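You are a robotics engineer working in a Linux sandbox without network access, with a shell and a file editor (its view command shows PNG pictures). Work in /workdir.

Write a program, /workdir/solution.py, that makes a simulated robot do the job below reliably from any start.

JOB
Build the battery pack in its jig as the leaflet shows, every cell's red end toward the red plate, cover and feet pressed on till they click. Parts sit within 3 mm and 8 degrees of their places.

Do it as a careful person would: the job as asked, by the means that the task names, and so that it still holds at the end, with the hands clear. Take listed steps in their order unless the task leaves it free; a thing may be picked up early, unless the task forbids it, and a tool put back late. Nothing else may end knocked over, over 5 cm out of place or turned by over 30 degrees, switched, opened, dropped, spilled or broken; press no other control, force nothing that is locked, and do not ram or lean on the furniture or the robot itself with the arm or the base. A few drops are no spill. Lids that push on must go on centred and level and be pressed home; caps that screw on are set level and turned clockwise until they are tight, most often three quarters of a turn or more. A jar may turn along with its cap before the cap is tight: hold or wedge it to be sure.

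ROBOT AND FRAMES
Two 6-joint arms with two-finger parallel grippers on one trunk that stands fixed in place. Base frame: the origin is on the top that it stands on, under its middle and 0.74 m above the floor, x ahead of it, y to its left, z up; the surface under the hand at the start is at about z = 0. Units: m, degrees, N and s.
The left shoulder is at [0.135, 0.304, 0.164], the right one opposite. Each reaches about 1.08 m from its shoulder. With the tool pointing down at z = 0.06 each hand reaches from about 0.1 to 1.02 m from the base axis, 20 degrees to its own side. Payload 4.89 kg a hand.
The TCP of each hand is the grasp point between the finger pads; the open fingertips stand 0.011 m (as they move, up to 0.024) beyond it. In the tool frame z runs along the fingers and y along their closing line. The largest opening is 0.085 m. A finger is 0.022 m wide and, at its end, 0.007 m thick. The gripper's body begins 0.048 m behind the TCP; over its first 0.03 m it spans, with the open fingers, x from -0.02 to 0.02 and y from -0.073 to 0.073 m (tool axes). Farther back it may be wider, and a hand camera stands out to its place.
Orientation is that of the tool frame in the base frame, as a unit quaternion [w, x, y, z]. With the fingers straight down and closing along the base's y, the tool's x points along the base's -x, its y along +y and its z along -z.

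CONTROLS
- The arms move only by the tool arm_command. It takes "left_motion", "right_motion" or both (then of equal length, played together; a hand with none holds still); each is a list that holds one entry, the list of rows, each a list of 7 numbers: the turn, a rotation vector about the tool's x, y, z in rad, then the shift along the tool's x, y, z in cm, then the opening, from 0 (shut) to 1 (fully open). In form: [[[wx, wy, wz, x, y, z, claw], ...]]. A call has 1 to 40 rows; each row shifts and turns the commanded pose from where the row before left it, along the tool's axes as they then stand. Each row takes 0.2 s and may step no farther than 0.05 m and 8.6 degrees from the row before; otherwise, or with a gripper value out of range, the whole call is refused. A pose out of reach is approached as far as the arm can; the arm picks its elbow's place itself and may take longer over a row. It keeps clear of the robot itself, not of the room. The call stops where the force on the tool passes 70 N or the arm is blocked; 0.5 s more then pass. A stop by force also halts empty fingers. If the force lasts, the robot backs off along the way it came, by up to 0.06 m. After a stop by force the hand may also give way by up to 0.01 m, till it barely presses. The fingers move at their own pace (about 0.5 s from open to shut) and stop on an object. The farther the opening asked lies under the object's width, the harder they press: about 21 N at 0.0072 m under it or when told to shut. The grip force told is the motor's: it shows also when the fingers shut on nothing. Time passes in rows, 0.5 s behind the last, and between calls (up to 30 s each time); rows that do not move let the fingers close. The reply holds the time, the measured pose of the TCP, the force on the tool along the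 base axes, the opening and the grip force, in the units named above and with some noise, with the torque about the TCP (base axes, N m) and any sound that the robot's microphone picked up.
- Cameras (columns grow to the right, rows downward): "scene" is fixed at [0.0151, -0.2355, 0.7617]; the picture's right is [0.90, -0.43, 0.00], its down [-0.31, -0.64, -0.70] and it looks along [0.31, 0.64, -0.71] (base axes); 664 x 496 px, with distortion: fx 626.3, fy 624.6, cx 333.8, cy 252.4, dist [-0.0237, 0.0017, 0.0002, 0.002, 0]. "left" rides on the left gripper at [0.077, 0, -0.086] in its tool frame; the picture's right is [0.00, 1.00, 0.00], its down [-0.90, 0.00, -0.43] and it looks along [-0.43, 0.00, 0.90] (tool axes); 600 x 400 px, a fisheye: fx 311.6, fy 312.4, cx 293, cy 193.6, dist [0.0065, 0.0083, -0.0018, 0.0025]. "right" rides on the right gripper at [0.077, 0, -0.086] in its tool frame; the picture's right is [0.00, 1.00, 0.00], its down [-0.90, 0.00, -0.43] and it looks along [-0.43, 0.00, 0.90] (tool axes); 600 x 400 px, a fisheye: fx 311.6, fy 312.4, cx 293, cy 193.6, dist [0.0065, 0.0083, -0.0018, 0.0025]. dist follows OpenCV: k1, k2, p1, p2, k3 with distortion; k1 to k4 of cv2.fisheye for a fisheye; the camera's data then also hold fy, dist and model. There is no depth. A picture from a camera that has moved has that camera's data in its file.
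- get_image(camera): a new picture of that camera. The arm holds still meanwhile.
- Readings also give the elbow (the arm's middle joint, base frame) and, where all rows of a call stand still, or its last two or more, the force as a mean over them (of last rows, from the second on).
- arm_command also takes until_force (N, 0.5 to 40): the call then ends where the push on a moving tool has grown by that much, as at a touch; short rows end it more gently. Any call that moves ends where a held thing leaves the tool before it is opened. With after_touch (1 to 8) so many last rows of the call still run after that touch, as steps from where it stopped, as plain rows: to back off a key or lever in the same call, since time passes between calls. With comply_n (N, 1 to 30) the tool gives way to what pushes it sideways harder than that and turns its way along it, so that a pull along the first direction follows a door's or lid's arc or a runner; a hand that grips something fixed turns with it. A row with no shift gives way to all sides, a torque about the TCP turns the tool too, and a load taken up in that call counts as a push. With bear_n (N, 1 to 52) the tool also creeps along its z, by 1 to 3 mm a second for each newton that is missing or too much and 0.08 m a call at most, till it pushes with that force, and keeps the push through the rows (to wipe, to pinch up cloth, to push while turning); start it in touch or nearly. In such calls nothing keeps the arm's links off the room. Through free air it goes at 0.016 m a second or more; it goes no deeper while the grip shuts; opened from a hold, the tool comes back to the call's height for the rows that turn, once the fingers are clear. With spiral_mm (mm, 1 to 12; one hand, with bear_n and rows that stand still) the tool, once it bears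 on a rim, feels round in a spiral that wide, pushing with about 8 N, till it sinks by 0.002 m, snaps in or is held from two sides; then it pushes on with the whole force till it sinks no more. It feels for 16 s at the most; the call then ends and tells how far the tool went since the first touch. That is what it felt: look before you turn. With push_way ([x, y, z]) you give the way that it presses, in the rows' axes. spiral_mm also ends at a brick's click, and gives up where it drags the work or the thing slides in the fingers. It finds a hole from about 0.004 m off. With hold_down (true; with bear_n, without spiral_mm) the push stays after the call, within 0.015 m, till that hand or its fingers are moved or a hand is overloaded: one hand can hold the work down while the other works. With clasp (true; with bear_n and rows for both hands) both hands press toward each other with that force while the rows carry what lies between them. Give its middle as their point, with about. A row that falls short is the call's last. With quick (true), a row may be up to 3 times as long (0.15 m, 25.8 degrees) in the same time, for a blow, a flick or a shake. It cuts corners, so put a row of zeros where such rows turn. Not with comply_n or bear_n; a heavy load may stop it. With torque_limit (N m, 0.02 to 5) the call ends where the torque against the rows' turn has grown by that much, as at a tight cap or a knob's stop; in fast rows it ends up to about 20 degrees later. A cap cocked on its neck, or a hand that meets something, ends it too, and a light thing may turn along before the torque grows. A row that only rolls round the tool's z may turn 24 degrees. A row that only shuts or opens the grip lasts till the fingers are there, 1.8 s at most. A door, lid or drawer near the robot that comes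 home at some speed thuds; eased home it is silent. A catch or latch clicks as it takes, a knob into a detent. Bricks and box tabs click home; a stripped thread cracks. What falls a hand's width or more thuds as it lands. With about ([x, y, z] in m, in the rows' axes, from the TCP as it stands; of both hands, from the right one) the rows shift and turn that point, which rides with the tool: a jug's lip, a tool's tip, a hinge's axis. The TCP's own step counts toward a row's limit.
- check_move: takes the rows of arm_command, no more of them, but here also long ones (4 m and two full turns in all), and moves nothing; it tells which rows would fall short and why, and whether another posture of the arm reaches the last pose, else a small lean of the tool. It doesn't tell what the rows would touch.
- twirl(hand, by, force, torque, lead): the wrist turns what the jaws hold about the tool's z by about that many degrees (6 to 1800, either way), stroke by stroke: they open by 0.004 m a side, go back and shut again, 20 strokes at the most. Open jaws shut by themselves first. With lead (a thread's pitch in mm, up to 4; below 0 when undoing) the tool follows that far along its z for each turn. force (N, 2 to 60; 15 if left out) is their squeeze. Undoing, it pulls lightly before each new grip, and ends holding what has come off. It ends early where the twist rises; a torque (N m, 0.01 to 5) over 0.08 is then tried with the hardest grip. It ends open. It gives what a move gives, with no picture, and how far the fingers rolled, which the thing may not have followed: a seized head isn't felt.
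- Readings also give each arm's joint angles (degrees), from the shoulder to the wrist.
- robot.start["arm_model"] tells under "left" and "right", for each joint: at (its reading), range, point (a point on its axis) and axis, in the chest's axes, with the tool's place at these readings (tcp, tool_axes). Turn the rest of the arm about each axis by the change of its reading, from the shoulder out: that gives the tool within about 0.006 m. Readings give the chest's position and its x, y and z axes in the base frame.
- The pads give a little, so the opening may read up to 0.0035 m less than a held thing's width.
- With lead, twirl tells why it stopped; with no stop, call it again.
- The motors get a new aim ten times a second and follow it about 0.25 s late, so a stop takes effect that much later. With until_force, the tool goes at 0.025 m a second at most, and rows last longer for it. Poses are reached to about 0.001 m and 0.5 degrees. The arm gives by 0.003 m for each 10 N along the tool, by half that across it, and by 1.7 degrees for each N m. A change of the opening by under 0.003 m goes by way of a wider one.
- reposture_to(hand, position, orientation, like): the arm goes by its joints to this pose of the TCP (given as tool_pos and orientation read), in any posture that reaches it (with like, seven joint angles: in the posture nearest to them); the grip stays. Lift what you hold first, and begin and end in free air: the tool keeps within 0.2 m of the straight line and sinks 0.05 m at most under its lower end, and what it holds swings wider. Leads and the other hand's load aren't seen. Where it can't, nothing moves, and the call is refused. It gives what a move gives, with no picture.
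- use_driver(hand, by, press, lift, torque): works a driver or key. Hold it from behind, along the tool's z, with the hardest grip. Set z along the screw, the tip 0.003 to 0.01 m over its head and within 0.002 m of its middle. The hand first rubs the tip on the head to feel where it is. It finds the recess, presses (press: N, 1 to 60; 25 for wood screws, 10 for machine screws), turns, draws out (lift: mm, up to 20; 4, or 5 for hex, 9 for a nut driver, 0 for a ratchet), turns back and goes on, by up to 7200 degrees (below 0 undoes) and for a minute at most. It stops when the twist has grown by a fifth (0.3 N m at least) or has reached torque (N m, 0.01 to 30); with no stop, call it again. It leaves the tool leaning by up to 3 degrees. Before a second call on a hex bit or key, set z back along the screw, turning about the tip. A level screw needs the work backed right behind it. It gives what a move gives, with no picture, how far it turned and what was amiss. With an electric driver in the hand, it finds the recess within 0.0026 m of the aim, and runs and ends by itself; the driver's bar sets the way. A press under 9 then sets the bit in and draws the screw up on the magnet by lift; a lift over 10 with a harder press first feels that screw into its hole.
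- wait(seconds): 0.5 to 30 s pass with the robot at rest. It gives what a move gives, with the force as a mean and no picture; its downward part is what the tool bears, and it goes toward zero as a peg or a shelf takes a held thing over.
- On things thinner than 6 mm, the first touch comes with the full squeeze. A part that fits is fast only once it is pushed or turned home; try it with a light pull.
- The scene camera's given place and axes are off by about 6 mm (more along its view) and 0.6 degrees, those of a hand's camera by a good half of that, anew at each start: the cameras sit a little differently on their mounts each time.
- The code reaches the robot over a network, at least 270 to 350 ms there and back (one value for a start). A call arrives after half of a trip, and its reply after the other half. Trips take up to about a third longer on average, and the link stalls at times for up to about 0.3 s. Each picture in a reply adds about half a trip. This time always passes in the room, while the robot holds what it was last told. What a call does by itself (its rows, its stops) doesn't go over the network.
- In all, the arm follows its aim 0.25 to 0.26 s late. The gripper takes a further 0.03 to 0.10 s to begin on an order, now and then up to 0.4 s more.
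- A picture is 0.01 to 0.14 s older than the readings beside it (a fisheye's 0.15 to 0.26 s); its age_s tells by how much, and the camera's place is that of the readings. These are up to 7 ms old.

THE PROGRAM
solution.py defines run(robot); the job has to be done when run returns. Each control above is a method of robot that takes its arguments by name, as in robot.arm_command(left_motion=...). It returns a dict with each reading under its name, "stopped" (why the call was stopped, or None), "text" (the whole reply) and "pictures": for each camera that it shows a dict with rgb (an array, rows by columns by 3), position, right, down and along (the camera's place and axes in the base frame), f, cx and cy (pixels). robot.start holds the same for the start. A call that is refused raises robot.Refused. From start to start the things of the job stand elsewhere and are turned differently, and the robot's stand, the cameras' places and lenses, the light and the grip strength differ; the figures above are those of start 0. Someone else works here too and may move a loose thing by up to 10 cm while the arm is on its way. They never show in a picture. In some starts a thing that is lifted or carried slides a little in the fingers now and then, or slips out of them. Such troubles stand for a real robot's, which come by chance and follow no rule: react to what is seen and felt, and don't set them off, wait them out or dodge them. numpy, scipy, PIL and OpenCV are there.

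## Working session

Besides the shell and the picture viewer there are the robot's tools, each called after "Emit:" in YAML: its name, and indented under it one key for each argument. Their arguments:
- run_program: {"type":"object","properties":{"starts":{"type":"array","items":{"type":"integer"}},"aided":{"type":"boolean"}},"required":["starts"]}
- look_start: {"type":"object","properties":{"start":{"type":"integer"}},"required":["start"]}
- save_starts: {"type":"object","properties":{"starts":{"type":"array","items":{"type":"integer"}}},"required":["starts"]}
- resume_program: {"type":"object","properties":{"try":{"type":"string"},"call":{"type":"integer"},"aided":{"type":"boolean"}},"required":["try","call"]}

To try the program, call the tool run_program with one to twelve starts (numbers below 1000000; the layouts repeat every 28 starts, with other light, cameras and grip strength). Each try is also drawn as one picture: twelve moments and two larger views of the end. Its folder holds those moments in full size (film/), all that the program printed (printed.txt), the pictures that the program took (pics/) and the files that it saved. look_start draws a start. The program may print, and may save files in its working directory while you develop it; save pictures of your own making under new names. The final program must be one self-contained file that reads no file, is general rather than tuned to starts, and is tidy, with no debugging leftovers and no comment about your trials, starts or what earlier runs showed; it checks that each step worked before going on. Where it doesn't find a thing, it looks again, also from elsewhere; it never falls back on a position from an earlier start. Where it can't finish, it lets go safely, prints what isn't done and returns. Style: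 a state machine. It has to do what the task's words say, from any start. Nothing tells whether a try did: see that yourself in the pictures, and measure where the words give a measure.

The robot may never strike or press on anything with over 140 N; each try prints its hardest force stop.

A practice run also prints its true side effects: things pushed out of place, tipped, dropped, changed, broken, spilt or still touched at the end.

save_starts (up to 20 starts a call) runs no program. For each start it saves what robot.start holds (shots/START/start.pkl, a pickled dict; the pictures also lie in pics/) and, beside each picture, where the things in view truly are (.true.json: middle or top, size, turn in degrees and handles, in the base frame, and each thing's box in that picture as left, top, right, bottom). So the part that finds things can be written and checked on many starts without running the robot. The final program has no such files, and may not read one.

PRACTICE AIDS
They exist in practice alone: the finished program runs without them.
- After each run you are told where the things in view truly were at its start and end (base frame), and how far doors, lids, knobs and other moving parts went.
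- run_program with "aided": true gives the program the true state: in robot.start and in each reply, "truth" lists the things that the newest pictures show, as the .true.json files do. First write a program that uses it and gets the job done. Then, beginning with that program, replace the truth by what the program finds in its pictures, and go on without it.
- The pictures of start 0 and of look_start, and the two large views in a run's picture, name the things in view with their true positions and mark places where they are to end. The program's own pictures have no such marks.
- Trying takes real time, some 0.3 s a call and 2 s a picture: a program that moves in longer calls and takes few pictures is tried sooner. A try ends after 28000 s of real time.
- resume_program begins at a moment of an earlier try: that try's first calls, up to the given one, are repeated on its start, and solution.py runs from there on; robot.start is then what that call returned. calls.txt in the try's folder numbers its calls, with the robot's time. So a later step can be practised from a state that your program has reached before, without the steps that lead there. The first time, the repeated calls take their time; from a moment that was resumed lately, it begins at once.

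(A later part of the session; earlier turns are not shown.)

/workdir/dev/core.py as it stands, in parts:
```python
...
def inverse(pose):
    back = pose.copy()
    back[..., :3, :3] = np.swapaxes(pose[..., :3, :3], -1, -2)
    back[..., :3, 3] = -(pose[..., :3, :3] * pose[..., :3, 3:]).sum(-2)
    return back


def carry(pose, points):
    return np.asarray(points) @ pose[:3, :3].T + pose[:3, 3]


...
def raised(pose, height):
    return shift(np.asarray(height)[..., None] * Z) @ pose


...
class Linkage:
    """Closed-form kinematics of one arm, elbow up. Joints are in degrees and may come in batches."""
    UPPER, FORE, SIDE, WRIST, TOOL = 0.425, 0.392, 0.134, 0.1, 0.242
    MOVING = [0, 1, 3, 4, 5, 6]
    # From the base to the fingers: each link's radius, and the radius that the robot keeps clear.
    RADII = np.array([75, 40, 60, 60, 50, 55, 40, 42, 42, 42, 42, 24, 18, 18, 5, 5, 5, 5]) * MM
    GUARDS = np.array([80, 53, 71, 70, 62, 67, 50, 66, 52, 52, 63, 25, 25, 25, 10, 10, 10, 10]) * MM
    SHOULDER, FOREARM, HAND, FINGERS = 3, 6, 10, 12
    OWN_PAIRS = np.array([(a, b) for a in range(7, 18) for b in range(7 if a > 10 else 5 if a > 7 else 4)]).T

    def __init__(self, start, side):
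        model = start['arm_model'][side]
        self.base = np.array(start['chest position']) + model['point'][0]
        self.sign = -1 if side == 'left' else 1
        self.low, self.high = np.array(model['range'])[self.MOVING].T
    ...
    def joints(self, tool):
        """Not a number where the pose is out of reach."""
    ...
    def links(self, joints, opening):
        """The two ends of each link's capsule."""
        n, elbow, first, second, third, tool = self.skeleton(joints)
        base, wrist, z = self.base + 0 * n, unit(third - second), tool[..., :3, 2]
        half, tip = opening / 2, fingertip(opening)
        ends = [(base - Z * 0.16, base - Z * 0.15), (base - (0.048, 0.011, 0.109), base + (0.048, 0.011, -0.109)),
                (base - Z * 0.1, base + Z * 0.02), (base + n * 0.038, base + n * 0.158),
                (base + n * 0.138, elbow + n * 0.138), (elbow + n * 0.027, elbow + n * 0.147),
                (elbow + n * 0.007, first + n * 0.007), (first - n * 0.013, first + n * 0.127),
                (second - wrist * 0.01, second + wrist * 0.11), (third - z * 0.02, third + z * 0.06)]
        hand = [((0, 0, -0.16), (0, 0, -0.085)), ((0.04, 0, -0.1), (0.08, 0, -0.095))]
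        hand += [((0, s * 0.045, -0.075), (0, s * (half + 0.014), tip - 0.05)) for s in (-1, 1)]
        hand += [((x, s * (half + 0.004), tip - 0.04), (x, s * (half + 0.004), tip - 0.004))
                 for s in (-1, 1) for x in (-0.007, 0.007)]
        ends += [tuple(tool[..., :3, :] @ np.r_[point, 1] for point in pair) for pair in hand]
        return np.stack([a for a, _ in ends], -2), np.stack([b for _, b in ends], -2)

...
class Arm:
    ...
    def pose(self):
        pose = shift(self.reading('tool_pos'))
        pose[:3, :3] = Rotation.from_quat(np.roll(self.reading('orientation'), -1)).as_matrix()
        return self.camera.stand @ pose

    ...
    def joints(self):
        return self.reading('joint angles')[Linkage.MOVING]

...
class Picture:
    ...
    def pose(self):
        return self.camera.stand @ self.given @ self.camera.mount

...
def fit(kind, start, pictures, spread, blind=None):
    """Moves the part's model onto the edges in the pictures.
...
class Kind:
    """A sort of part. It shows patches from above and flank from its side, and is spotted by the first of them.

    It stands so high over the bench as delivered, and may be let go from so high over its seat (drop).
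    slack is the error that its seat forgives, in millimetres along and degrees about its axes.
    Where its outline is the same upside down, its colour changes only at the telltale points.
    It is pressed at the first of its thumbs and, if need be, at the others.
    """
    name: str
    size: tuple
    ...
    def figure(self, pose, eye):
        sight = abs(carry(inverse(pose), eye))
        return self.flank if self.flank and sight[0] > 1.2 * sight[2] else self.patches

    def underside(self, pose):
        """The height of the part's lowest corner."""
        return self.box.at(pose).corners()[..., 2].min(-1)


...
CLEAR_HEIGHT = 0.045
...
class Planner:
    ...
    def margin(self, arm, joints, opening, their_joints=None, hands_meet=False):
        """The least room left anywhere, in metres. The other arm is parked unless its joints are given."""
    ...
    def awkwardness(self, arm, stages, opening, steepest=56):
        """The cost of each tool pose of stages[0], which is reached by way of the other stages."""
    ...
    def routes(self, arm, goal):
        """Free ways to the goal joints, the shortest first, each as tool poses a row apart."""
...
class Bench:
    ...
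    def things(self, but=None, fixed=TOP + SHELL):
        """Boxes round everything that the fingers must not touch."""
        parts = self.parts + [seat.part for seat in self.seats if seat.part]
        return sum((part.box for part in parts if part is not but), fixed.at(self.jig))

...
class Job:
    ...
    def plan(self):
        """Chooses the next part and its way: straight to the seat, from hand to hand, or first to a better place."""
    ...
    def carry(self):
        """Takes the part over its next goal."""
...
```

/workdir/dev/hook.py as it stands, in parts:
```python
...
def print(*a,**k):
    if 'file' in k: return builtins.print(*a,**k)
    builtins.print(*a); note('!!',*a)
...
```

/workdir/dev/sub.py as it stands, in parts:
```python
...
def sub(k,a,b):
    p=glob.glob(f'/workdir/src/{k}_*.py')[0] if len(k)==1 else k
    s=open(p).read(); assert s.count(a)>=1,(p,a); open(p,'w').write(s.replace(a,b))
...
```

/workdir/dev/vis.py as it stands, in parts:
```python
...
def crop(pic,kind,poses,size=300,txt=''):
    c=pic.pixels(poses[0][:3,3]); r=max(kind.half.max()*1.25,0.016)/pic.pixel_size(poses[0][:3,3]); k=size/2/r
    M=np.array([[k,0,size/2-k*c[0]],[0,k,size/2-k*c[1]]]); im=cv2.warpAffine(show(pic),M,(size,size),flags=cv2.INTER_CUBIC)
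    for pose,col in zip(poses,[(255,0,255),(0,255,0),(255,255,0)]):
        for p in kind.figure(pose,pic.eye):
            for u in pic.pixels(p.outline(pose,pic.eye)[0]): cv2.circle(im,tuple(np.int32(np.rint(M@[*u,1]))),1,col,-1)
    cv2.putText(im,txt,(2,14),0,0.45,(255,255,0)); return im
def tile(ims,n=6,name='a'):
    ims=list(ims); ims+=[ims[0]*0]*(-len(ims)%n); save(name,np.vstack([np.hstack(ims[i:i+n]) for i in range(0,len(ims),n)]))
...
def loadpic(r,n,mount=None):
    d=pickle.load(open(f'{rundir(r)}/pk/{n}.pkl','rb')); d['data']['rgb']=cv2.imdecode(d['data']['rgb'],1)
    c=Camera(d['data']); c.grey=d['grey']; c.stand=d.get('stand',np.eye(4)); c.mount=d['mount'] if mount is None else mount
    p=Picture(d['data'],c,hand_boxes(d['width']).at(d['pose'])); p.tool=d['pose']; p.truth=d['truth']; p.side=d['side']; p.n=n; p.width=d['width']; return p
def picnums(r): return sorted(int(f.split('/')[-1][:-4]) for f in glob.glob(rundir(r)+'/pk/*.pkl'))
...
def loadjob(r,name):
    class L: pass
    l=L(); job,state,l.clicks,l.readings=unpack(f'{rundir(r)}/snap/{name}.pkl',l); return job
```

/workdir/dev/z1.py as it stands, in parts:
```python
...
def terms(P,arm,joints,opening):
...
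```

```bash
cd /workdir; cat dev/hook.py dev/snap.py dev/x.py dev/build.py dev/sub.py dev/vis.py dev/fake.py dev/u4.py dev/z1.py dev/p5.py dev/p6.py; ls runs
```

```text
# ---- dev hook
import time, sys, builtins, traceback
np.set_printoptions(suppress=True, linewidth=200)
_out=open('out.txt','w')
def note(*a): builtins.print(*a,file=_out,flush=True)
def print(*a,**k):
    if 'file' in k: return builtins.print(*a,**k)
    builtins.print(*a); note('!!',*a)
class Spy:
    def __init__(s, robot): s.r=robot; s.start=robot.start; s.Refused=robot.Refused; s.n=0; s.log=open('log.txt','w'); s.truth=robot.start.get('truth')
    def __getattr__(s, name):
        def f(**kw):
            s.n+=1
            rep=getattr(s.r,name)(**kw)
            if 'truth' in rep: s.truth=rep['truth']
            opt={k:(v if 'motion' not in k else len(v[0])) for k,v in kw.items()}
            h='left' if 'left_motion' in kw else 'right'
            if f'{h}_tool_pos' in rep:
                extra=[l for l in rep['text'].split('\n') if not l.startswith(('left','right','time','chest'))]
                print(s.n,name,opt,'t',rep['time'],'pos',rep[h+'_tool_pos'],'F',rep[h+'_contact_force'],'w',rep[h+'_gripper_width'],rep[h+'_gripper_force'],rep['stopped'],extra,file=s.log,flush=True)
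            else: print(s.n,name,opt,rep['text'][:200].replace('\n',' ') if name!='get_image' else '',file=s.log,flush=True)
            return rep
        return f
_picture=Arm.picture
def _pic(self):
    p=_picture(self); os.makedirs('pk',exist_ok=True)
    d=dict(p.data); d['rgb']=cv2.imencode('.png',d['rgb'])[1]
    pickle.dump(dict(data=d,side=self.side,pose=self.pose,width=self.width,mount=self.camera.mount,stand=self.camera.stand,grey=self.camera.grey,truth=self.link.robot.truth),open(f'pk/{self.link.robot.n}.pkl','wb'))
    return p
Arm.picture=_pic
_step=Job.step
def _st(self,state):
    spy=self.link.robot
    print('==',spy.n,state.name,self.seat and self.seat.name,'cpu %.0f'%time.process_time(),file=spy.log,flush=True)
    os.makedirs('snap',exist_ok=True)
    Packer(open(f'snap/{spy.n}_{state.name}.pkl','wb')).dump((self,state.name,self.link.clicks,{k:v for k,v in self.link.readings.items() if k!='pictures'}))
    if state.name in globals().get('STOP',()): return State.DONE
    if 'meddle' in globals():
        state=meddle(self,state) or state
    return _step(self,state)
Job.step=_st
def true_near(job,pose,reach=0.02):
    T=[t for t in (job.link.robot.truth or []) if norm(np.array(t['centre'])-pose[:3,3])<reach and 'shell' not in t['name']]
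    return [(t['name'][:8],(np.array(t['centre'])*1000-pose[:3,3]*1000).round().astype(int).tolist(),t['tilt'],t['yaw']) for t in T]
def run(robot):
    spy=Spy(robot); res=globals().get('RESUME')
    if res:
        link=Link(spy); job,state,link.clicks,_=unpack(res,link); state=State[state]
        spy.n=int(os.path.basename(res).split('_')[0])
    else: job,state=Job(spy),State.FIND_JIG
    job.run(state)
import pickle, os, io
class Packer(pickle.Pickler):
    def persistent_id(s,o):
        if isinstance(o,type) and globals().get(o.__name__) is o and o.__module__==Job.__module__: return ('class',o.__name__)
        if isinstance(o,Kind): return ('kind',KINDS.index(o))
        if isinstance(o,Pinch): return next(('pinch',i,k.pinches.index(o)) for i,k in enumerate(KINDS) if o in k.pinches)
        if isinstance(o,Link): return ('link',)
        if isinstance(o,Picture): return ('none',)
class Unpacker(pickle.Unpickler):
    def persistent_load(s,p):
        return globals()[p[1]] if p[0]=='class' else KINDS[p[1]] if p[0]=='kind' else KINDS[p[1]].pinches[p[2]] if p[0]=='pinch' else s.link if p[0]=='link' else None
def unpack(path,link=None):
    u=Unpacker(open(path,'rb')); u.link=link; job,state,clicks,readings=u.load(); job.pictures=[]; return job,state,clicks,readings
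def run(robot):
    spy=Spy(robot); job=Job(spy); P=job.planner; J=shift([0.24,0.42,0]); P.furnish(J); L,R=job.arms
    base=L.linkage.base; res=[]
    L.set_opening(0); R.set_opening(0)
    def probe(arm,poses,tag):
        j0,j1=arm.joints,arm.linkage.joints(poses[0])
        if np.isnan(j1).any(): return
        way=list(arm.linkage.tool(np.linspace(j0,j1,7)[1:-1]))
        text=job.link.call('check_move',**{arm.side+'_motion':[arm.rows(way+list(poses))]})['text']
        res.append((tag,arm.side,np.array(way+list(poses)),arm.width,text,P.other(arm).joints))
    def tool(az,z,r,down):
        out=np.array([np.cos(np.radians(az)),np.sin(np.radians(az)),0])
        return shift(base*(1,1,0)+out*r+Z*z)@turn(Z,az)@turn(Y,90-down)@turn(Z,180)@DOWN@shift(-fingertip(0)*Z)
    job.travel(L,shift([0.3,0.5,0.2])@turn(Z,20)@turn(Y,40)@turn(Z,180)@DOWN)
    for az in range(-60,181,15):
        for z in (0.01,0.035,0.06,0.09,0.12):
            probe(L,[tool(az,z,0.155-0.0025*i,20) for i in range(35)],('base',az,z))
    pickle.dump(res,open('probe.pkl','wb'))
    job.park(L)
    part=shift([0.161,0.479,0.01325])@turn(Z,-23)
    for op in (0.046,):
        R.set_opening(op)
        job.travel(R,shift([0.3,0.42,0.12])@turn(Z,157)@DOWN)
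        for az in (0,180):
          for lean in (20,30,40,50,55):
            for off in (0,4,8):
                t=part@Pinch((az,),40,13,(lean if az==0 else -lean,),3,(off,)).grips(PLATES['blue'].half)[0][0]
                probe(R,[t@shift(-0.002*i*Z) for i in range(34,-1,-1)],('blue',az,lean,off))
    pickle.dump(res,open('probe.pkl','wb'))
import sys,glob
parts=sorted(glob.glob('/workdir/src/[a-z]_*.py'))
src=''.join(open(p).read() for p in parts)
open('/workdir/dev/core.py','w').write(src)
out=src+''.join('\n\n'+open(p).read() for p in sys.argv[1:])
open('/workdir/solution.py','w').write(out.rstrip()+'\n')
import glob
def sub(k,a,b):
    p=glob.glob(f'/workdir/src/{k}_*.py')[0] if len(k)==1 else k
    s=open(p).read(); assert s.count(a)>=1,(p,a); open(p,'w').write(s.replace(a,b))
def between(k,a,b,new):
    """replace from the start of a up to (not including) b"""
    p=glob.glob(f'/workdir/src/{k}_*.py')[0]
    s=open(p).read(); i=s.index(a); j=s.index(b,i+1) if b else len(s); open(p,'w').write(s[:i]+new+s[j:])
import sys,pickle,glob,json,time; sys.path.insert(0,'/workdir/dev')
from core import *
import core
exec(open('/workdir/dev/snap.py').read())
core.note=print; core.true_near=lambda *a:''
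def save(name, rgb): cv2.imwrite(f'/workdir/view/{name}.png', np.ascontiguousarray(rgb[..., ::-1]))
def show(pic,k=1): return cv2.resize((255*np.clip(pic.rgb/pic.camera.grey*0.55,0,1)**0.75).astype(np.uint8),None,fx=k,fy=k,interpolation=cv2.INTER_CUBIC)
def draw(im,pic,kind,pose,k=1,col=(255,0,255)):
    for p in kind.figure(pose,pic.eye):
        for u in pic.pixels(p.outline(pose,pic.eye)[0]): cv2.circle(im,tuple(np.int32((u+0.5)*k)),1 if k>2 else 0,col,-1)
def crop(pic,kind,poses,size=300,txt=''):
    c=pic.pixels(poses[0][:3,3]); r=max(kind.half.max()*1.25,0.016)/pic.pixel_size(poses[0][:3,3]); k=size/2/r
    M=np.array([[k,0,size/2-k*c[0]],[0,k,size/2-k*c[1]]]); im=cv2.warpAffine(show(pic),M,(size,size),flags=cv2.INTER_CUBIC)
    for pose,col in zip(poses,[(255,0,255),(0,255,0),(255,255,0)]):
        for p in kind.figure(pose,pic.eye):
            for u in pic.pixels(p.outline(pose,pic.eye)[0]): cv2.circle(im,tuple(np.int32(np.rint(M@[*u,1]))),1,col,-1)
    cv2.putText(im,txt,(2,14),0,0.45,(255,255,0)); return im
def tile(ims,n=6,name='a'):
    ims=list(ims); ims+=[ims[0]*0]*(-len(ims)%n); save(name,np.vstack([np.hstack(ims[i:i+n]) for i in range(0,len(ims),n)]))
def yaw(T): return np.degrees(np.arctan2(T[1,0],T[0,0]))
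def pose_of(st,h):
    T=shift(st[h+'_tool_pos']); T[:3,:3]=Rotation.from_quat(np.roll(st[h+'_orientation'],-1)).as_matrix(); return T
np.set_printoptions(suppress=True, linewidth=200)
def rundir(r):
    a,_,b=str(r).partition('_'); return glob.glob(f'/workdir/runs/{int(a):03d}_start{b or "*"}')[0]
def loadpic(r,n,mount=None):
    d=pickle.load(open(f'{rundir(r)}/pk/{n}.pkl','rb')); d['data']['rgb']=cv2.imdecode(d['data']['rgb'],1)
    c=Camera(d['data']); c.grey=d['grey']; c.stand=d.get('stand',np.eye(4)); c.mount=d['mount'] if mount is None else mount
    p=Picture(d['data'],c,hand_boxes(d['width']).at(d['pose'])); p.tool=d['pose']; p.truth=d['truth']; p.side=d['side']; p.n=n; p.width=d['width']; return p
def picnums(r): return sorted(int(f.split('/')[-1][:-4]) for f in glob.glob(rundir(r)+'/pk/*.pkl'))
def zoom(p,pt,r=0.028,size=300,txt=''):
    c=p.pixels(np.array(pt)); k=size/2/(r/p.pixel_size(np.array(pt)))
    M=np.array([[k,0,size/2-k*c[0]],[0,k,size/2-k*c[1]]]); im=cv2.warpAffine(show(p),M,(size,size),flags=cv2.INTER_CUBIC); cv2.putText(im,txt,(2,14),0,0.45,(255,255,0)); return im
def marks(r,state):
    return [(int(l.split()[1]),' '.join(l.split()[3:])) for l in open(rundir(r)+'/log.txt') if l.startswith('==') and l.split()[2]==state]

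def loadjob(r,name):
    class L: pass
    l=L(); job,state,l.clicks,l.readings=unpack(f'{rundir(r)}/snap/{name}.pkl',l); return job
from vis import *
class FakeRobot:
    Refused=ValueError
    def __init__(s,n): s.start=pickle.load(open(f'/workdir/shots/{n}/start.pkl','rb'))
def truth(n):
    T={}
    for f in glob.glob(f'/workdir/shots/{n}/pics/*.true.json'):
        for t in json.load(open(f))['things']: T[(t['name'],tuple(t['centre']))]=t
    return list(T.values())
def part_of(t):
    n=t['name']; y=t['yaw']
    if 'contact plate' in n: k=PLATES[n.split()[0]]
    elif 'thermal fuse' in n: k=FUSE; y+=90
    elif 'protection' in n: k=BOARD; y+=90
    elif 'lithium cell' in n: k=CELL; y+=90
    elif n=='pack cover': k=COVER; y+=90
    elif n=='pack foot': k=FOOT
    else: return None
    return Part(k,shift([*t['centre'][:2],k.stands*MM+k.half[2]])@turn(Z,y))
def world(n):
    return shift([0.2396,0.42 if n%28 in(12,15,16,20,22) else 0.22,0]),[p for p in map(part_of,truth(n)) if p]
def describe(t):
    pk=t.part.pose@t.grip; pl=t.target@t.grip
    return f"{t.arm.side[0]}{'E' if t.pinch.cost else ''}{np.degrees(np.arccos(-pk[2,2].clip(-1,1))):.0f}/{np.degrees(np.arccos(-pl[2,2].clip(-1,1))):.0f}d{t.drop*1000:.0f}c{t.cost:.0f}"
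from fake import *
for n in map(int,sys.argv[1:]) if sys.argv[1:] else range(28):
    job=Job(FakeRobot(n)); J,parts=world(n); job.planner.furnish(J); b=job.bench; b.jig=J; b.parts=parts; o=[]; t0=time.time()
    b.bare=np.ones(sheet(J,*BENCH,0,b.CELL_SIZE).shape[:2])
    for seat in b.seats:
        try: job.plan()
        except Trouble as t: o.append(seat.name+':NONE'); b.fill(seat,b.loose(seat.kind)[0]); continue
        h=job.hold; pk=job.part.pose@h.grip; pl=h.target@h.grip; job.arm=h.arm
        o.append(f"{h.arm.side[0]}{seat.kind.pinches.index(h.pinch) or ''}:{np.degrees(np.arccos(-pk[2,2].clip(-1,1))):.0f}/{np.degrees(np.arccos(-pl[2,2].clip(-1,1))):.0f}d{h.drop*1000:.0f}c{h.cost:.0f}"+('' if job.goals==[seat] else 'ROUND%d'%len(job.goals)))
        b.fill(seat,job.part)
    print(n,*o,f'{time.time()-t0:.0f}s',flush=True)
from fake import *
def terms(P,arm,joints,opening):
    linkage, guards, other = arm.linkage, Linkage.GUARDS, P.other(arm)
    spare=linkage.travel_left(joints); a,b=linkage.links(joints,opening); i,j=Linkage.OWN_PAIRS
    own=capsule_gaps((a[i],b[i],guards[i]),(a[j],b[j],guards[j]))
    bt=capsule_gaps((a[:,None],b[:,None],guards[:,None]),(*other.linkage.links(PARKED[other.side],WIDEST),guards))
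    pts=a[:,None]+(b-a)[:,None]*np.linspace(0,1,4)[:,None]
    room=P.room.distance(pts).min(-1)-Linkage.RADII-0.004; trunk=(TRUNK.distance(pts).min(-1)-Linkage.RADII)[6:]
    bench=(pts[...,2].min(-1)-Linkage.RADII)[3:12]-0.03
    T={'travel':spare,f'own{i[own.argmin()]},{j[own.argmin()]}':own.min(),f'between{np.unravel_index(bt.argmin(),bt.shape)}':bt.min(),f'room{room.argmin()}':room.min(),f'trunk{trunk.argmin()+6}':trunk.min(),'bench':bench.min()}
    k=min(T,key=T.get); return f"{k.replace('np.int64','')}={T[k]*1000:.0f}"
def explain(job,part,top=3):
    P=job.planner; things=job.bench.things(but=part)
    for arm in job.arms:
        for k,pinch in enumerate(part.kind.pinches):
            grips,costs=pinch.grips(part.kind.half); tools=part.pose@grips
            st=np.stack([tools,tools@shift(-HOVER*Z),raised(tools,max(CLEAR_HEIGHT-part.kind.underside(part.pose),0.02))])
            J=arm.linkage.joints(st); room=P.margin(arm,J,pinch.opening); gap=hand_boxes(pinch.opening).at(tools).gap(things)
            slant=np.degrees(np.arccos(-tools[:,2,2].clip(-1,1))); ok=(gap>MM)&(slant<56)
            o=[]
            for g in [g for g in np.argsort(-room.min(0)) if ok[g]][:top]:
                s=room[:,g].argmin(); o.append(f'slant {slant[g]:.0f} st{s} '+(terms(P,arm,J[s,g],pinch.opening) if not np.isnan(J[s,g]).any() else 'nan'))
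            print('  ',arm.side,k,int(ok.sum()),'|'.join(o))
if __name__=='__main__':
  for a in sys.argv[1:]:
    n,name=a.split(':'); n=int(n)
    job=Job(FakeRobot(n)); J,parts=world(n); job.planner.furnish(J); b=job.bench; b.jig=J; b.parts=parts
    part=[p for p in parts if p.kind.name.startswith(name)][0]; print(a,part.pose[:3,3],yaw(part.pose).round())
    explain(job,part)
    for t in (J@[s for s in b.seats if s.kind is part.kind][0].pose@part.kind.symmetries)[:1]:
        print(' at seat'); b.parts=[]; explain(job,Part(part.kind,raised(t,0.008)),1)
from fake import *
import re
res=pickle.load(open('/workdir/runs/025_start22/probe.pkl','rb'))
def stop(poses,text):
    m=re.search(r'fall short: row ([\d, ]+)',text)
    if not m: return None
    rows=[int(v) for v in re.findall(r'\d+',m.group(1))]
    why=re.search(r'\(row \d+: ([^;.)]*)',text).group(1); short=float(re.search(r'short by ([\d.]+)',text).group(1))
    return rows[0],why,short
if __name__=='__main__':
  last=None
  for tag,side,poses,w,text,oj in res:
    s=stop(poses,text)
    if tag[0]=='base':
        if tag[1]!=last: print(); print(tag[1],end=': '); last=tag[1]
        print(f"z{tag[2]*1000:.0f}:"+('-' if not s else f"row{s[0]}{s[1][-8:]}" if s[0]<=6 else f"{155-2.5*(s[0]-6)+s[2]*1000:.0f}{s[1][-4:]}"),end='  ')
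    else: print(tag,round(w,3),s and (f'back {2*(40-s[0])+s[2]*1000:.0f}',s[1][-8:]))
exec(open('p2.py').read().split('def pts')[0])
import p5
S=[(R,T,0.047) for T,op in D]
for tag,side,poses,w,text,oj in p5.res:
    s=p5.stop(poses,text)
    if s and s[0]>7 and 'body' in s[1] and not(tag[0]=='base' and tag[2]>0.08):
        d=poses[s[0]-1][:3,3]-poses[s[0]-2][:3,3]; S.append((L if side=='left' else R,shift(-unit(d)*s[2])@poses[s[0]-1],w))
AB=[arm.linkage.links(arm.linkage.joints(T),w) for arm,T,w in S]; a=np.array([x[0] for x in AB]); b=np.array([x[1] for x in AB]); print(len(S))
pts=a[:,10:,None]+(b-a)[:,10:,None]*np.linspace(0,1,9)[:,None]
def rep(name,f,x0):
    r=least_squares(f,x0,loss='soft_l1'); g=f(r.x); print(name,(r.x*1000).round(1),g.std().round(1),np.percentile(g,[0,5,95,100]).round(),g[117:].round().astype(int))
def rad(k): return np.array([0.063,0.025,k,k,.01,.01,.01,.01])
rep('capsule',lambda v:capsule_gaps((a[:,10:],b[:,10:],rad(v[3])),(np.array([0.06,0.42,v[0]]),np.array([0.06,0.42,v[0]+0.01]),v[2])).min(-1)*1000,[0.05,0,0.095,0.025])
def cyl(v):
    q=np.stack([norm(pts[...,:2]-[v[0],v[1]])-v[3],v[2]-pts[...,2]],-1); d=norm(np.maximum(q,0))+np.minimum(q.max(-1),0)
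    return (d.min(-1)-rad(v[4])-v[5]).min(-1)*1000
rep('cyl',cyl,[0.06,0.42,0.04,0.08,0.025,0.01])
rep('cyl0',lambda v:cyl([0.06,0.42,*v]),[0.04,0.08,0.025,0.01])
002_start2
004_start0
005_start0
006_start0
007_start0
008_start0
009_start1
010_start1
011_start1
012_start1
013_start2
014_start2
015_start12
015_start3
015_start4
015_start5
015_start6
015_start7
016_start0
016_start1
016_start10
016_start11
016_start13
016_start15
016_start17
016_start2
016_start8
016_start9
017_start1
017_start15
018_start1
019_start0
019_start13
019_start9
020_start0
021_start14
022_start0
022_start1
023_start1
024_start14
024_start16
024_start19
024_start22
025_start22
```

```bash
cd /workdir; cat runs/024_start22/out.txt | cut -c1-220 | head -60; grep -n "== .*APPROACH" runs/024_start22/log.txt | head -20
```

```text
calibrated left 5 47 0.06 [-0.4  0.6 -4.3  2.4 -0.5 -0.6] [240.4 419.7   0.    0.    0.   -0. ]
calibrated right 5 41 0.11 [  0.3   4.5 -11.4   0.5   4.9   2.7] [240.9 419.3   0.    0.    0.   -0.4]
searched 6 []
black plate left pinch 0 cost 2.8 drop 5.0 ['Seat']
  hover [-0.5 -0.   3.4] 1.0 0.71 [('black co', [-1, 0, 0], 0, 5.0), ('contact ', [-1, 0, -8], 0, -85.0)]
  w 0.0052 in hand [ -6.4  -0.   -0.9  -0.  144.2  -0.8] 0.16 0.73 jig 8 [-0.3  0.2] [('black co', [0, 0, 0], 1, 90.0)]
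  feel 5.0 [-1.   0.   7.5] clicks 0
  feel 5.0 [-0.8 -0.6  7.1] clicks 0
  feel 5.0 [-0.7  0.4  7.2] clicks 0
  feel 5.0 [-1.1 -0.1  7.2] clicks 0
  feel 5.0 [-1.3 -0.2  7. ] clicks 0
  feel 5.0 [-0.5  0.2  7.5] clicks 0
  feel 5.0 [-0.8  1.   7.2] clicks 0
  feel 5.0 [-1.  -0.7  7.1] clicks 0
  feel 5.0 [-0.7  0.5  7.3] clicks 0
  feel 5.0 [-0.9 -0.6  7.2] clicks 0
  press -0.5 clicks 0
  press -0.5 clicks 0
red plate left pinch 0 cost 6.5 drop 4.5 ['Seat']
  hover [-0.7  0.1  5. ] 1.0 0.87 [('red cont', [-1, -1, 0], 0, 5.0)]
  w 0.0049 in hand [  1.8   0.2  -0.2   0.6 -21.2   3.2] 0.34 0.73 jig 7 [-0.   0.3] [('red cont', [0, 0, -1], 1, 90.0)]
  feel 4.5 [-0.3 -0.4  4.4] clicks 0
  press -0.4 clicks 0
  press -0.4 clicks 0
  seated [ -1.    0.1   1.1 -36.5   3.8   0.4] 0.83 0.84 [('red cont', [-1, 1, 0], 0, 90.0)]
yellow plate left pinch 0 cost 1.7 drop 1.0 ['Seat']
  hover [-0.8  0.1  5.4] 1.0 0.81 [('yellow c', [-1, 1, 0], 0, 5.0)]
  w 0.0049 in hand [  1.9   0.2  -0.6   0.8 -51.8   3.3] 0.4 0.68 jig 10 [-0.2  0.2] [('yellow c', [0, 0, 0], 0, 90.0)]
  feel 1.0 [-0.4 -0.2  1.8] clicks 0
  press -0.5 clicks 0
  press -0.5 clicks 0
  seated [ -0.1  -0.    0.8  -3.7   3.9 -10.5] 0.86 0.85 [('yellow c', [-1, 0, 0], 0, 90.0)]
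blue plate left pinch 0 cost 9.2 drop 1.0 ['Seat']
blue plate left pinch 0 cost 15.0 drop 1.0 ['Seat']
blue plate left pinch 0 cost 19.6 drop 1.0 ['Seat']
blue plate left pinch 1 cost 22.4 drop 7.0 ['Seat']
  hover [ -3.9  -0.4 -12.2] 1.0 0.44 [('blue con', [2, 1, 0], 0, 5.0)]
!! APPROACH: the blue plate is not where it was seen
searched 3 []
blue plate left pinch 1 cost 22.0 drop 7.0 ['Seat']
  hover [-4.   0.   5.6] 1.0 0.51 [('blue con', [3, 0, 0], 0, 5.0)]
!! APPROACH: the blue plate is not where it was seen
searched 3 []
blue plate left pinch 1 cost 22.1 drop 7.0 ['Seat']
  hover [-3.3  0.1  3.8] 1.0 0.44 [('blue con', [2, 0, 0], 0, 5.0)]
!! APPROACH: the blue plate is not where it was seen
searched 3 []
blue plate left pinch 1 cost 22.0 drop 7.0 ['Seat']
  hover [-3.   0.1 -6.2] 1.0 0.44 [('blue con', [2, 0, 0], 0, 5.0)]
!! APPROACH: the blue plate is not where it was seen
searched 3 []
blue plate left pinch 1 cost 22.0 drop 7.0 ['Seat']
  hover [-3.7  0.1 23.5] 1.0 0.45 [('blue con', [3, 1, 0], 0, 5.0)]
!! APPROACH: the blue plate is not where it was seen
searched 3 []
blue plate left pinch 1 cost 22.0 drop 7.0 ['Seat']
  hover [-3.5 -0.   0.1] 1.0 0.41 [('blue con', [3, 1, 0], 0, 5.0)]
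!! APPROACH: the blue plate is not where it was seen
searched 3 []
blue plate left pinch 1 cost 22.0 drop 7.0 ['Seat']
63:== 58 APPROACH black plate cpu 32
116:== 104 APPROACH red plate cpu 33
151:== 132 APPROACH yellow plate cpu 34
181:== 155 APPROACH blue plate cpu 35
186:== 158 APPROACH blue plate cpu 39
190:== 160 APPROACH blue plate cpu 45
197:== 165 APPROACH blue plate cpu 50
216:== 180 APPROACH blue plate cpu 62
235:== 195 APPROACH blue plate cpu 75
256:== 212 APPROACH blue plate cpu 88
274:== 226 APPROACH blue plate cpu 101
294:== 242 APPROACH blue plate cpu 113
314:== 258 APPROACH blue plate cpu 126
334:== 274 APPROACH blue plate cpu 139
```

```bash
cd /workdir; cat runs/024_start16/out.txt | cut -c1-200 | tail -42
```

```text
searched 3 []
foot 1 left pinch 0 cost 2.0 drop 0.0 ['Seat']
  hover [  0.4   0.2 -12.5] 1.0 0.77 [('pack foo', [-1, 0, -2], 124, -65.0)]
!! GRASP: the foot is not between the fingers
searched 3 []
foot 1 left pinch 0 cost 3.6 drop 0.0 ['Seat']
  hover [-0.3  0.1  0.9] 1.0 0.99 [('pack foo', [0, -1, 0], 0, -64.0)]
  w 0.0126 in hand [ -0.3  -0.   -0.8   0.  -28.3  -0. ] 0.41 0.7 jig 0 [0. 0.] [('pack foo', [1, 0, 1], 3, -4.0)]
  feel 0.0 [-1.   0.4 -1.1] clicks 2
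  press 0.1 clicks 2
  press 0.1 clicks 2
!! PLAN: there is no way to take the foot to its seat
searched 3 []
foot 2 left pinch 1 cost 0.5 drop 0.0 ['NoneType']
  hover [ 0.1 -0.2 -3.3] 1.0 0.91 [('pack foo', [-1, 0, 0], 90, -60.0)]
searched 3 []
foot 2 left pinch 1 cost 19.7 drop 6.5 ['NoneType']
  hover [-0.3 -0.1  1.2] 1.0 0.95 [('pack foo', [0, 0, 0], 90, -60.0)]
!! CARRY: the left arm cannot take the foot there
searched 3 []
foot 2 left pinch 1 cost 0.0 drop 0.0 ['NoneType']
  hover [0.3 0.1 9.5] 1.0 0.89 [('pack foo', [-1, 0, -1], 90, -60.0)]
searched 3 []
foot 2 left pinch 1 cost 19.3 drop 6.5 ['NoneType']
  hover [-0.2  0.   3.2] 1.0 0.93 [('pack foo', [0, 0, -1], 90, -61.0)]
!! CARRY: the left arm cannot take the foot there
searched 3 []
foot 2 left pinch 1 cost 0.5 drop 0.0 ['NoneType']
  hover [ 0.4  0.  16.5] 1.0 0.89 [('pack foo', [-1, 0, 0], 90, -62.0)]
searched 3 []
foot 2 left pinch 1 cost 24.0 drop 6.5 ['NoneType']
foot 2 left pinch 1 cost 0.1 drop 0.0 ['NoneType']
  hover [ 0.2  0.  -4.5] 1.0 0.92 [('pack foo', [-1, 0, 0], 90, -63.0)]
searched 3 []
foot 2 left pinch 1 cost 21.5 drop 6.5 ['NoneType']
foot 2 left pinch 1 cost 0.0 drop 0.0 ['NoneType']
  hover [  0.1   0.2 -10.1] 1.0 0.9 [('pack foo', [-1, 0, -1], 90, -32.0)]
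searched 3 []
foot 2 left pinch 1 cost 18.8 drop 6.5 ['NoneType']
  hover [-0.4 -0.4 -0.1] 1.0 0.93 [('pack foo', [-1, 0, -1], 90, -32.0)]
!! CARRY: the left arm cannot take the foot there
!! Not done: foot 2.
```

```bash
cd /workdir/dev; cat > a1.py <<'E'
from vis import *
r='24_22'; ns=[n for n in picnums(r) if 160<n<215]; print(ns)
job=loadjob(r,'165_APPROACH'); part=job.part
ims=[]
for n in ns[:8]:
    p=loadpic(r,n); m=fit(part.kind,part.pose,[p],part.kind.sliding,job.bench.things(but=part))
    ims.append(crop(p,part.kind,[part.pose,m.pose],400,f'{n} {m.found:.2f}'))
tile(ims,4)
E
python3 a1.py
```

```text
[169, 174, 177, 180, 184, 188, 192, 195, 199, 205, 209, 212]
```

View /workdir/view/a.png

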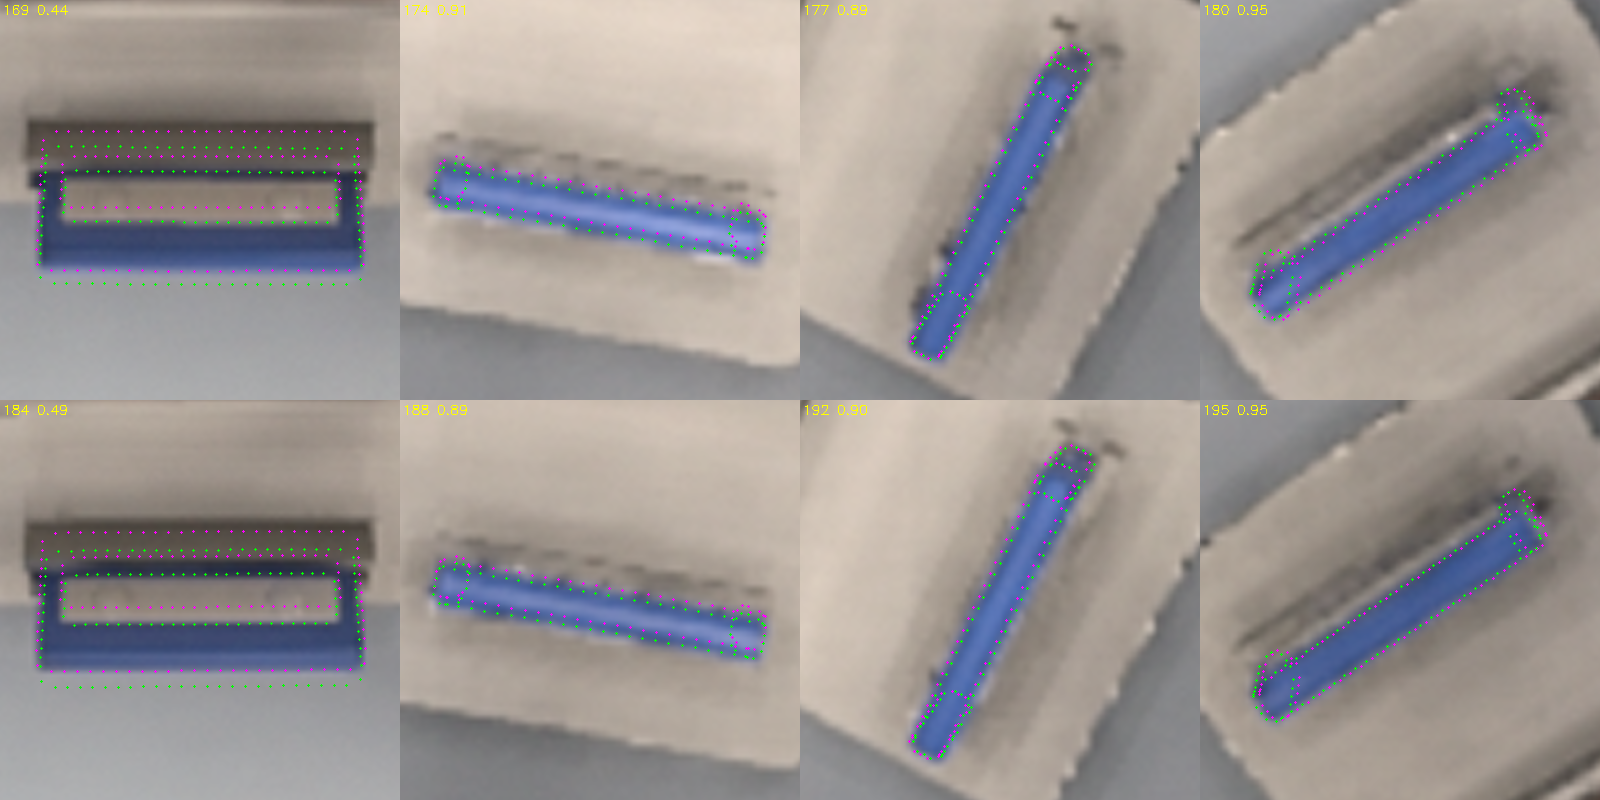

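```bash
cd /workdir/dev; cat > e.py <<'E'
from sub import *
sub('d',"""        sight = abs(carry(inverse(pose), eye))
        return self.flank if self.flank and sight[0] > 1.2 * sight[2] else self.patches""",
"""        sight = abs(carry(inverse(pose), eye))
        return self.flank if self.flank and pose[2, 2] < 0.7 and sight[0] > 1.2 * sight[2] else self.patches""")
sub('d',"It shows patches from above and flank from its side, and is spotted","It shows patches as it stands and flank as it lies, and is spotted")
sub('b',"(base - (0.048, 0.011, 0.109), base + (0.048, 0.011, -0.109)),","(base - Z * 0.105, base - Z * 0.095),")
sub('b',"GUARDS = np.array([80, 53, 71, 70, 62, 67, 50, 66, 52, 52, 63, 25, 25, 25,","GUARDS = np.array([80, 86, 71, 70, 62, 67, 50, 66, 52, 52, 63, 25, 27, 27,")
E
python3 e.py; cd ..; python3 dev/build.py; cd dev; python3 a1.py; grep -n "fall short" ../runs/024_start16/log.txt | cut -c1-330; grep -n "fall short" ../runs/024_start22/log.txt | cut -c1-330 | head; grep "== .* CARRY" ../runs/024_start16/log.txt | tail -8
```

```text
[169, 174, 177, 180, 184, 188, 192, 195, 199, 205, 209, 212]
688:565 check_move {'left_motion': 27} left hand would fall short: row 25 (row 25: the arm would meet the robot's body; short by 0.013 m and 0.0 degrees; another posture of the arm reaches the last pose)
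689:566 check_move {'left_motion': 31} left hand would fall short: row 29 (row 29: the arm would meet the robot's body; short by 0.011 m and 0.0 degrees; another posture of the arm reaches the last pose)
690:567 check_move {'left_motion': 34} left hand would fall short: row 32 (row 32: the arm would meet the robot's body; short by 0.007 m and 0.0 degrees; another posture of the arm reaches the last pose)
850:691 check_move {'left_motion': 8} left hand would fall short: row 6 (row 6: the arm would meet the robot's body; short by 0.029 m and 0.0 degrees; another posture of the arm reaches the last pose)
851:692 check_move {'left_motion': 12} left hand would fall short: row 10 (row 10: the arm would meet the robot's body; short by 0.018 m and 0.0 degrees; another posture of the arm reaches the last pose)
852:693 check_move {'left_motion': 16} left hand would fall short: row 14 (row 14: the arm would meet the robot's body; short by 0.009 m and 0.0 degrees; another posture of the arm reaches the last pose)
853:694 check_move {'left_motion': 7} left hand would fall short: row 5 (row 5: the arm would meet the robot's body; short by 0.007 m and 2.0 degrees; another posture of the arm reaches the last pose)
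55:52 check_move {'left_motion': 31} left hand would fall short: row 21, 22, 23, 24, 25, 26, 27, 28, 29 (row 21: the arm would meet the robot's body; short by 0.02 m and 7.0 degrees; another posture of the arm reaches the last pose)
56:53 check_move {'left_motion': 33} left hand would fall short: row 22, 23, 24, 25, 26, 27, 28, 29 (row 22: the arm would meet the robot's body; short by 0.019 m and 7.0 degrees; another posture of the arm reaches the last pose)
57:54 check_move {'left_motion': 37} left hand would fall short: row 24, 25, 26, 27, 28, 29 (row 24: the arm would meet the robot's body; short by 0.013 m and 5.0 degrees; another posture of the arm reaches the last pose)
183:157 check_move {'left_motion': 40} left hand would fall short: row 38, 39 (row 38: the arm would meet the robot's body; short by 0.016 m and 0.0 degrees; no clear posture reaches the last pose from here; it does with the tool turned by
184:158 check_move {'left_motion': 40} left hand would fall short: row 38, 39, 40 (row 38: the arm would meet the robot's body; short by 0.018 m and 1.0 degrees; no clear posture reaches the last pose from here; it does with the tool turne
188:160 check_move {'left_motion': 40} left hand would fall short: row 38, 39 (row 38: the arm would meet the robot's body; short by 0.019 m and 0.0 degrees; no clear posture reaches the last pose from here; it does with the tool turned by
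192:162 check_move {'left_motion': 40} left hand would fall short: row 38, 39 (row 38: the arm would meet the robot's body; short by 0.013 m and 0.0 degrees; no clear posture reaches the last pose from here; it does with the tool turned by
193:163 check_move {'left_motion': 40} left hand would fall short: row 38, 39, 40 (row 38: the arm would meet the robot's body; short by 0.011 m and 2.0 degrees; no clear posture reaches the last pose from here; it does with the tool turne
194:164 check_move {'left_motion': 40} left hand would fall short: row 38, 39, 40 (row 38: the arm would meet the robot's body; short by 0.019 m and 2.0 degrees; no clear posture reaches the last pose from here; it does with the tool turne
195:165 check_move {'left_motion': 40} left hand would fall short: row 38, 39, 40 (row 38: the arm would meet the robot's body; short by 0.014 m and 1.0 degrees; no clear posture reaches the last pose from here; it does with the tool turne
== 577 CARRY foot 2 cpu 105
== 600 CARRY foot 2 cpu 110
== 624 CARRY foot 2 cpu 115
== 624 CARRY foot 2 cpu 116
== 650 CARRY foot 2 cpu 122
== 674 CARRY foot 2 cpu 136
== 704 CARRY foot 2 cpu 143
== 727 CARRY foot 2 cpu 147
```

```bash
cd /workdir/dev; sed -n '684,692p;846,855p' ../runs/024_start16/log.txt | cut -c1-200; ls ../runs/024_start16/snap | sort -n | tail -42 | tr '\n' ' '; cat > a2.py <<'E'
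from z1 import *
for name in ('624_CARRY','674_CARRY','727_CARRY'):
    job=loadjob('24_16',name); h=job.hold; arm=h.arm; P=job.planner
    print(name,job.part.pose[:3,3],h.target[:3,3],h.target[2,2],h.drop)
    place=h.target@h.grip; above=raised(place,max(CLEAR_HEIGHT-job.part.kind.underside(h.target),0))
    for T in (arm.aim,above,place):
        j=arm.linkage.joints(T); print(T[:3,3],T[:3,2].round(2),j.round(),terms(P,arm,j,arm.width))
    print(len(list(islice(P.routes(arm,arm.linkage.joints(above)),2))))
E
python3 a2.py
```

```text
563 get_image {'camera': 'left'} 
== 563 PLAN foot 2 cpu 103
== 563 APPROACH foot 2 cpu 104
564 arm_command {'left_motion': 3} t 1008.0 pos [0.4814, 0.6185, 0.1107] F [0.6, 0.0, 0.9] w 0.0211 0.1 None []
565 check_move {'left_motion': 27} left hand would fall short: row 25 (row 25: the arm would meet the robot's body; short by 0.013 m and 0.0 degrees; another posture of the arm reaches the last pose)
566 check_move {'left_motion': 31} left hand would fall short: row 29 (row 29: the arm would meet the robot's body; short by 0.011 m and 0.0 degrees; another posture of the arm reaches the last pose)
567 check_move {'left_motion': 34} left hand would fall short: row 32 (row 32: the arm would meet the robot's body; short by 0.007 m and 0.0 degrees; another posture of the arm reaches the last pose)
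568 check_move {'left_motion': 26} every row is in reach
569 arm_command {'left_motion': 26} t 1015.5 pos [0.4329, 0.6142, 0.0569] F [-0.6, -0.3, -0.5] w 0.0211 0.0 None []
689 get_image {'camera': 'left'} 
== 689 PLAN foot 2 cpu 138
== 689 APPROACH foot 2 cpu 139
690 arm_command {'left_motion': 3} t 1237.5 pos [0.4117, 0.5408, 0.0855] F [-0.1, 0.6, 0.0] w 0.0211 0.0 None []
691 check_move {'left_motion': 8} left hand would fall short: row 6 (row 6: the arm would meet the robot's body; short by 0.029 m and 0.0 degrees; another posture of the arm reaches the last pose)
692 check_move {'left_motion': 12} left hand would fall short: row 10 (row 10: the arm would meet the robot's body; short by 0.018 m and 0.0 degrees; another posture of the arm reaches the last pose)
693 check_move {'left_motion': 16} left hand would fall short: row 14 (row 14: the arm would meet the robot's body; short by 0.009 m and 0.0 degrees; another posture of the arm reaches the last pose)
694 check_move {'left_motion': 7} left hand would fall short: row 5 (row 5: the arm would meet the robot's body; short by 0.007 m and 2.0 degrees; another posture of the arm reaches the last pose)
== 694 PLAN foot 2 cpu 139
== 694 APPROACH foot 2 cpu 143
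579_SET_DOWN.pkl 583_SEARCH.pkl 592_APPROACH.pkl 592_PLAN.pkl 596_GRASP.pkl 600_CARRY.pkl 602_SET_DOWN.pkl 606_SEARCH.pkl 615_APPROACH.pkl 615_PLAN.pkl 619_GRASP.pkl 624_CARRY.pkl 624_RECOVER.pkl 626_SET_DOWN.pkl 630_SEARCH.pkl 639_APPROACH.pkl 639_PLAN.pkl 643_GRASP.pkl 650_CARRY.pkl 652_SET_DOWN.pkl 656_SEARCH.pkl 665_APPROACH.pkl 665_PLAN.pkl 666_APPROACH.pkl 666_PLAN.pkl 670_GRASP.pkl 674_CARRY.pkl 676_SET_DOWN.pkl 680_SEARCH.pkl 689_APPROACH.pkl 689_PLAN.pkl 694_APPROACH.pkl 694_PLAN.pkl 698_GRASP.pkl 704_CARRY.pkl 706_SET_DOWN.pkl 710_SEARCH.pkl 719_APPROACH.pkl 719_PLAN.pkl 723_GRASP.pkl 727_CARRY.pkl 727_FINISH.pkl 624_CARRY [0.4683114  0.63601611 0.0065    ] [0.47259048 0.66812003 0.0065    ] 9.94028446659806e-14 0.0
[0.45798446 0.6320661  0.0717    ] [ 0.57  0.31 -0.77] [-55.  13. 154. 204.  74. 160.] travel=30
[0.4629602  0.66290784 0.0711    ] [ 0.57  0.31 -0.77] [-58.  14. 151. 201.  72. 157.] travel=39
[0.4629602  0.66290784 0.0261    ] [ 0.57  0.31 -0.77] [-58.  27. 151. 214.  72. 157.] bench=19
2
674_CARRY [0.46191266 0.56391271 0.0065    ] [0.42060622 0.61210543 0.0065    ] -1.5812648508272228e-13 0.0
[0.46191266 0.56391271 0.07001113] [ 0. -0. -1.] [-38.   4. 131. 135.  90. -11.] room14=60
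[0.42074244 0.61231981 0.07      ] [-0. -0. -1.] [-47.   1. 134. 135.  90.  10.] room7=66
[0.42074244 0.61231981 0.025     ] [-0. -0. -1.] [-47.   8. 136. 144.  90.  10.] bench=38
2
727_CARRY [0.44666936 0.62024401 0.0065    ] [0.44858599 0.68411329 0.0055    ] 0.9999999999999999 0.006500000000000001
[0.44045437 0.61015433 0.07167533] [ 0.34  0.55 -0.77] [ -37.   14.  152.  204.  104. -163.] travel=35
[0.45868599 0.701607   0.06241138] [-0.38 -0.67 -0.64] [ -54.   37.   86.   73.   85. -176.] room6=-178
[0.45868599 0.701607   0.01741138] [-0.38 -0.67 -0.64] [ -54.   40.   88.   78.   85. -176.] room6=-178
0
```

```bash
cd /workdir/dev; cat > a2.py <<'E'
from z1 import *
def tell(job):
    h=job.hold; arm=h.arm; P=job.planner
    print(arm.side,job.part.pose[:3,3],job.part.pose[:3,2].round(2),h.target[:3,3],h.target[2,2],h.drop,h.cost,job.goals)
    place=h.target@h.grip; above=raised(place,max(CLEAR_HEIGHT-job.part.kind.underside(h.target),0))
    for T in (job.part.pose@h.grip,above,place):
        j=arm.linkage.joints(T); print('  ',T[:3,3],T[:3,2].round(2),j.round(),terms(P,arm,j,arm.width))
job=loadjob('24_16','719_APPROACH'); tell(job)
job=loadjob('24_16','723_GRASP'); tell(job)
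job=loadjob('24_16','719_PLAN'); job.plan(); tell(job)
E
python3 a2.py
```

```text
left [0.4470452  0.62068113 0.0065    ] [-0.52 -0.85  0.  ] [0.44858599 0.68411329 0.0055    ] 0.9999999999999999 0.006500000000000001 18.831795038418484 [None]
   [0.44083168 0.61059055 0.02625788] [ 0.34  0.55 -0.77] [ -37.   27.  153.  218.  104. -163.] bench=19
   [0.45846493 0.70122412 0.06235022] [-0.38 -0.66 -0.64] [ -54.   36.   86.   73.   85. -176.] room6=-178
   [0.45846493 0.70122412 0.01735022] [-0.38 -0.66 -0.64] [ -54.   40.   88.   78.   85. -176.] room6=-178
left [0.44666936 0.62024401 0.0065    ] [-0.52 -0.85  0.  ] [0.44858599 0.68411329 0.0055    ] 0.9999999999999999 0.006500000000000001 18.831795038418484 [None]
   [0.44045437 0.61015433 0.02625788] [ 0.34  0.55 -0.77] [ -37.   27.  153.  218.  104. -163.] bench=19
   [0.45846493 0.70122412 0.06235022] [-0.38 -0.66 -0.64] [ -54.   36.   86.   73.   85. -176.] room6=-178
   [0.45846493 0.70122412 0.01735022] [-0.38 -0.66 -0.64] [ -54.   40.   88.   78.   85. -176.] room6=-178
left [0.4470452  0.62068113 0.0065    ] [-0.52 -0.85  0.  ] [0.44858599 0.68411329 0.0055    ] 0.9999999999999999 0.006500000000000001 18.831795038418484 [None]
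   [0.44083168 0.61059055 0.02625788] [ 0.34  0.55 -0.77] [ -37.   27.  153.  218.  104. -163.] bench=19
   [0.45846493 0.70122412 0.06235022] [-0.38 -0.66 -0.64] [ -54.   36.   86.   73.   85. -176.] room6=-178
   [0.45846493 0.70122412 0.01735022] [-0.38 -0.66 -0.64] [ -54.   40.   88.   78.   85. -176.] room6=-178
```

```bash
cd /workdir/dev; cat > a2.py <<'E'
from z1 import *
job=loadjob('24_16','719_APPROACH'); h=job.hold; arm=h.arm; P=job.planner
place=h.target@h.grip
print(P.margin(arm,arm.linkage.joints(place[None]),0.021), P.awkwardness(arm,[place[None]],0.021))
for t in job.part.kind.symmetries[:1]: print(h.target, job.bench.jig)
print(P.room.poses[:,:3,3],P.room.halves)
E
python3 a2.py
```

```text
[-0.00274637] [10.48750585]
[[-0.5         0.8660254   0.          0.44858599]
 [-0.8660254  -0.5         0.          0.68411329]
 [ 0.          0.          1.          0.0055    ]
 [ 0.          0.          0.          1.        ]] [[ 0.99999996 -0.00028096  0.          0.24066017]
 [ 0.00028096  0.99999996  0.          0.42005486]
 [ 0.          0.          1.          0.        ]
 [ 0.          0.          0.          1.        ]]
[[-0.675       0.          0.7       ]
 [ 0.3        -1.125       0.7       ]
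 [ 0.24052938  0.88555484  0.7       ]
 [ 0.62270621  0.10616219  0.11702212]] [[0.225  1.5    0.8   ]
 [1.2    0.375  0.8   ]
 [0.9    0.1345 0.8   ]
 [0.05   0.586  0.1415]]
```

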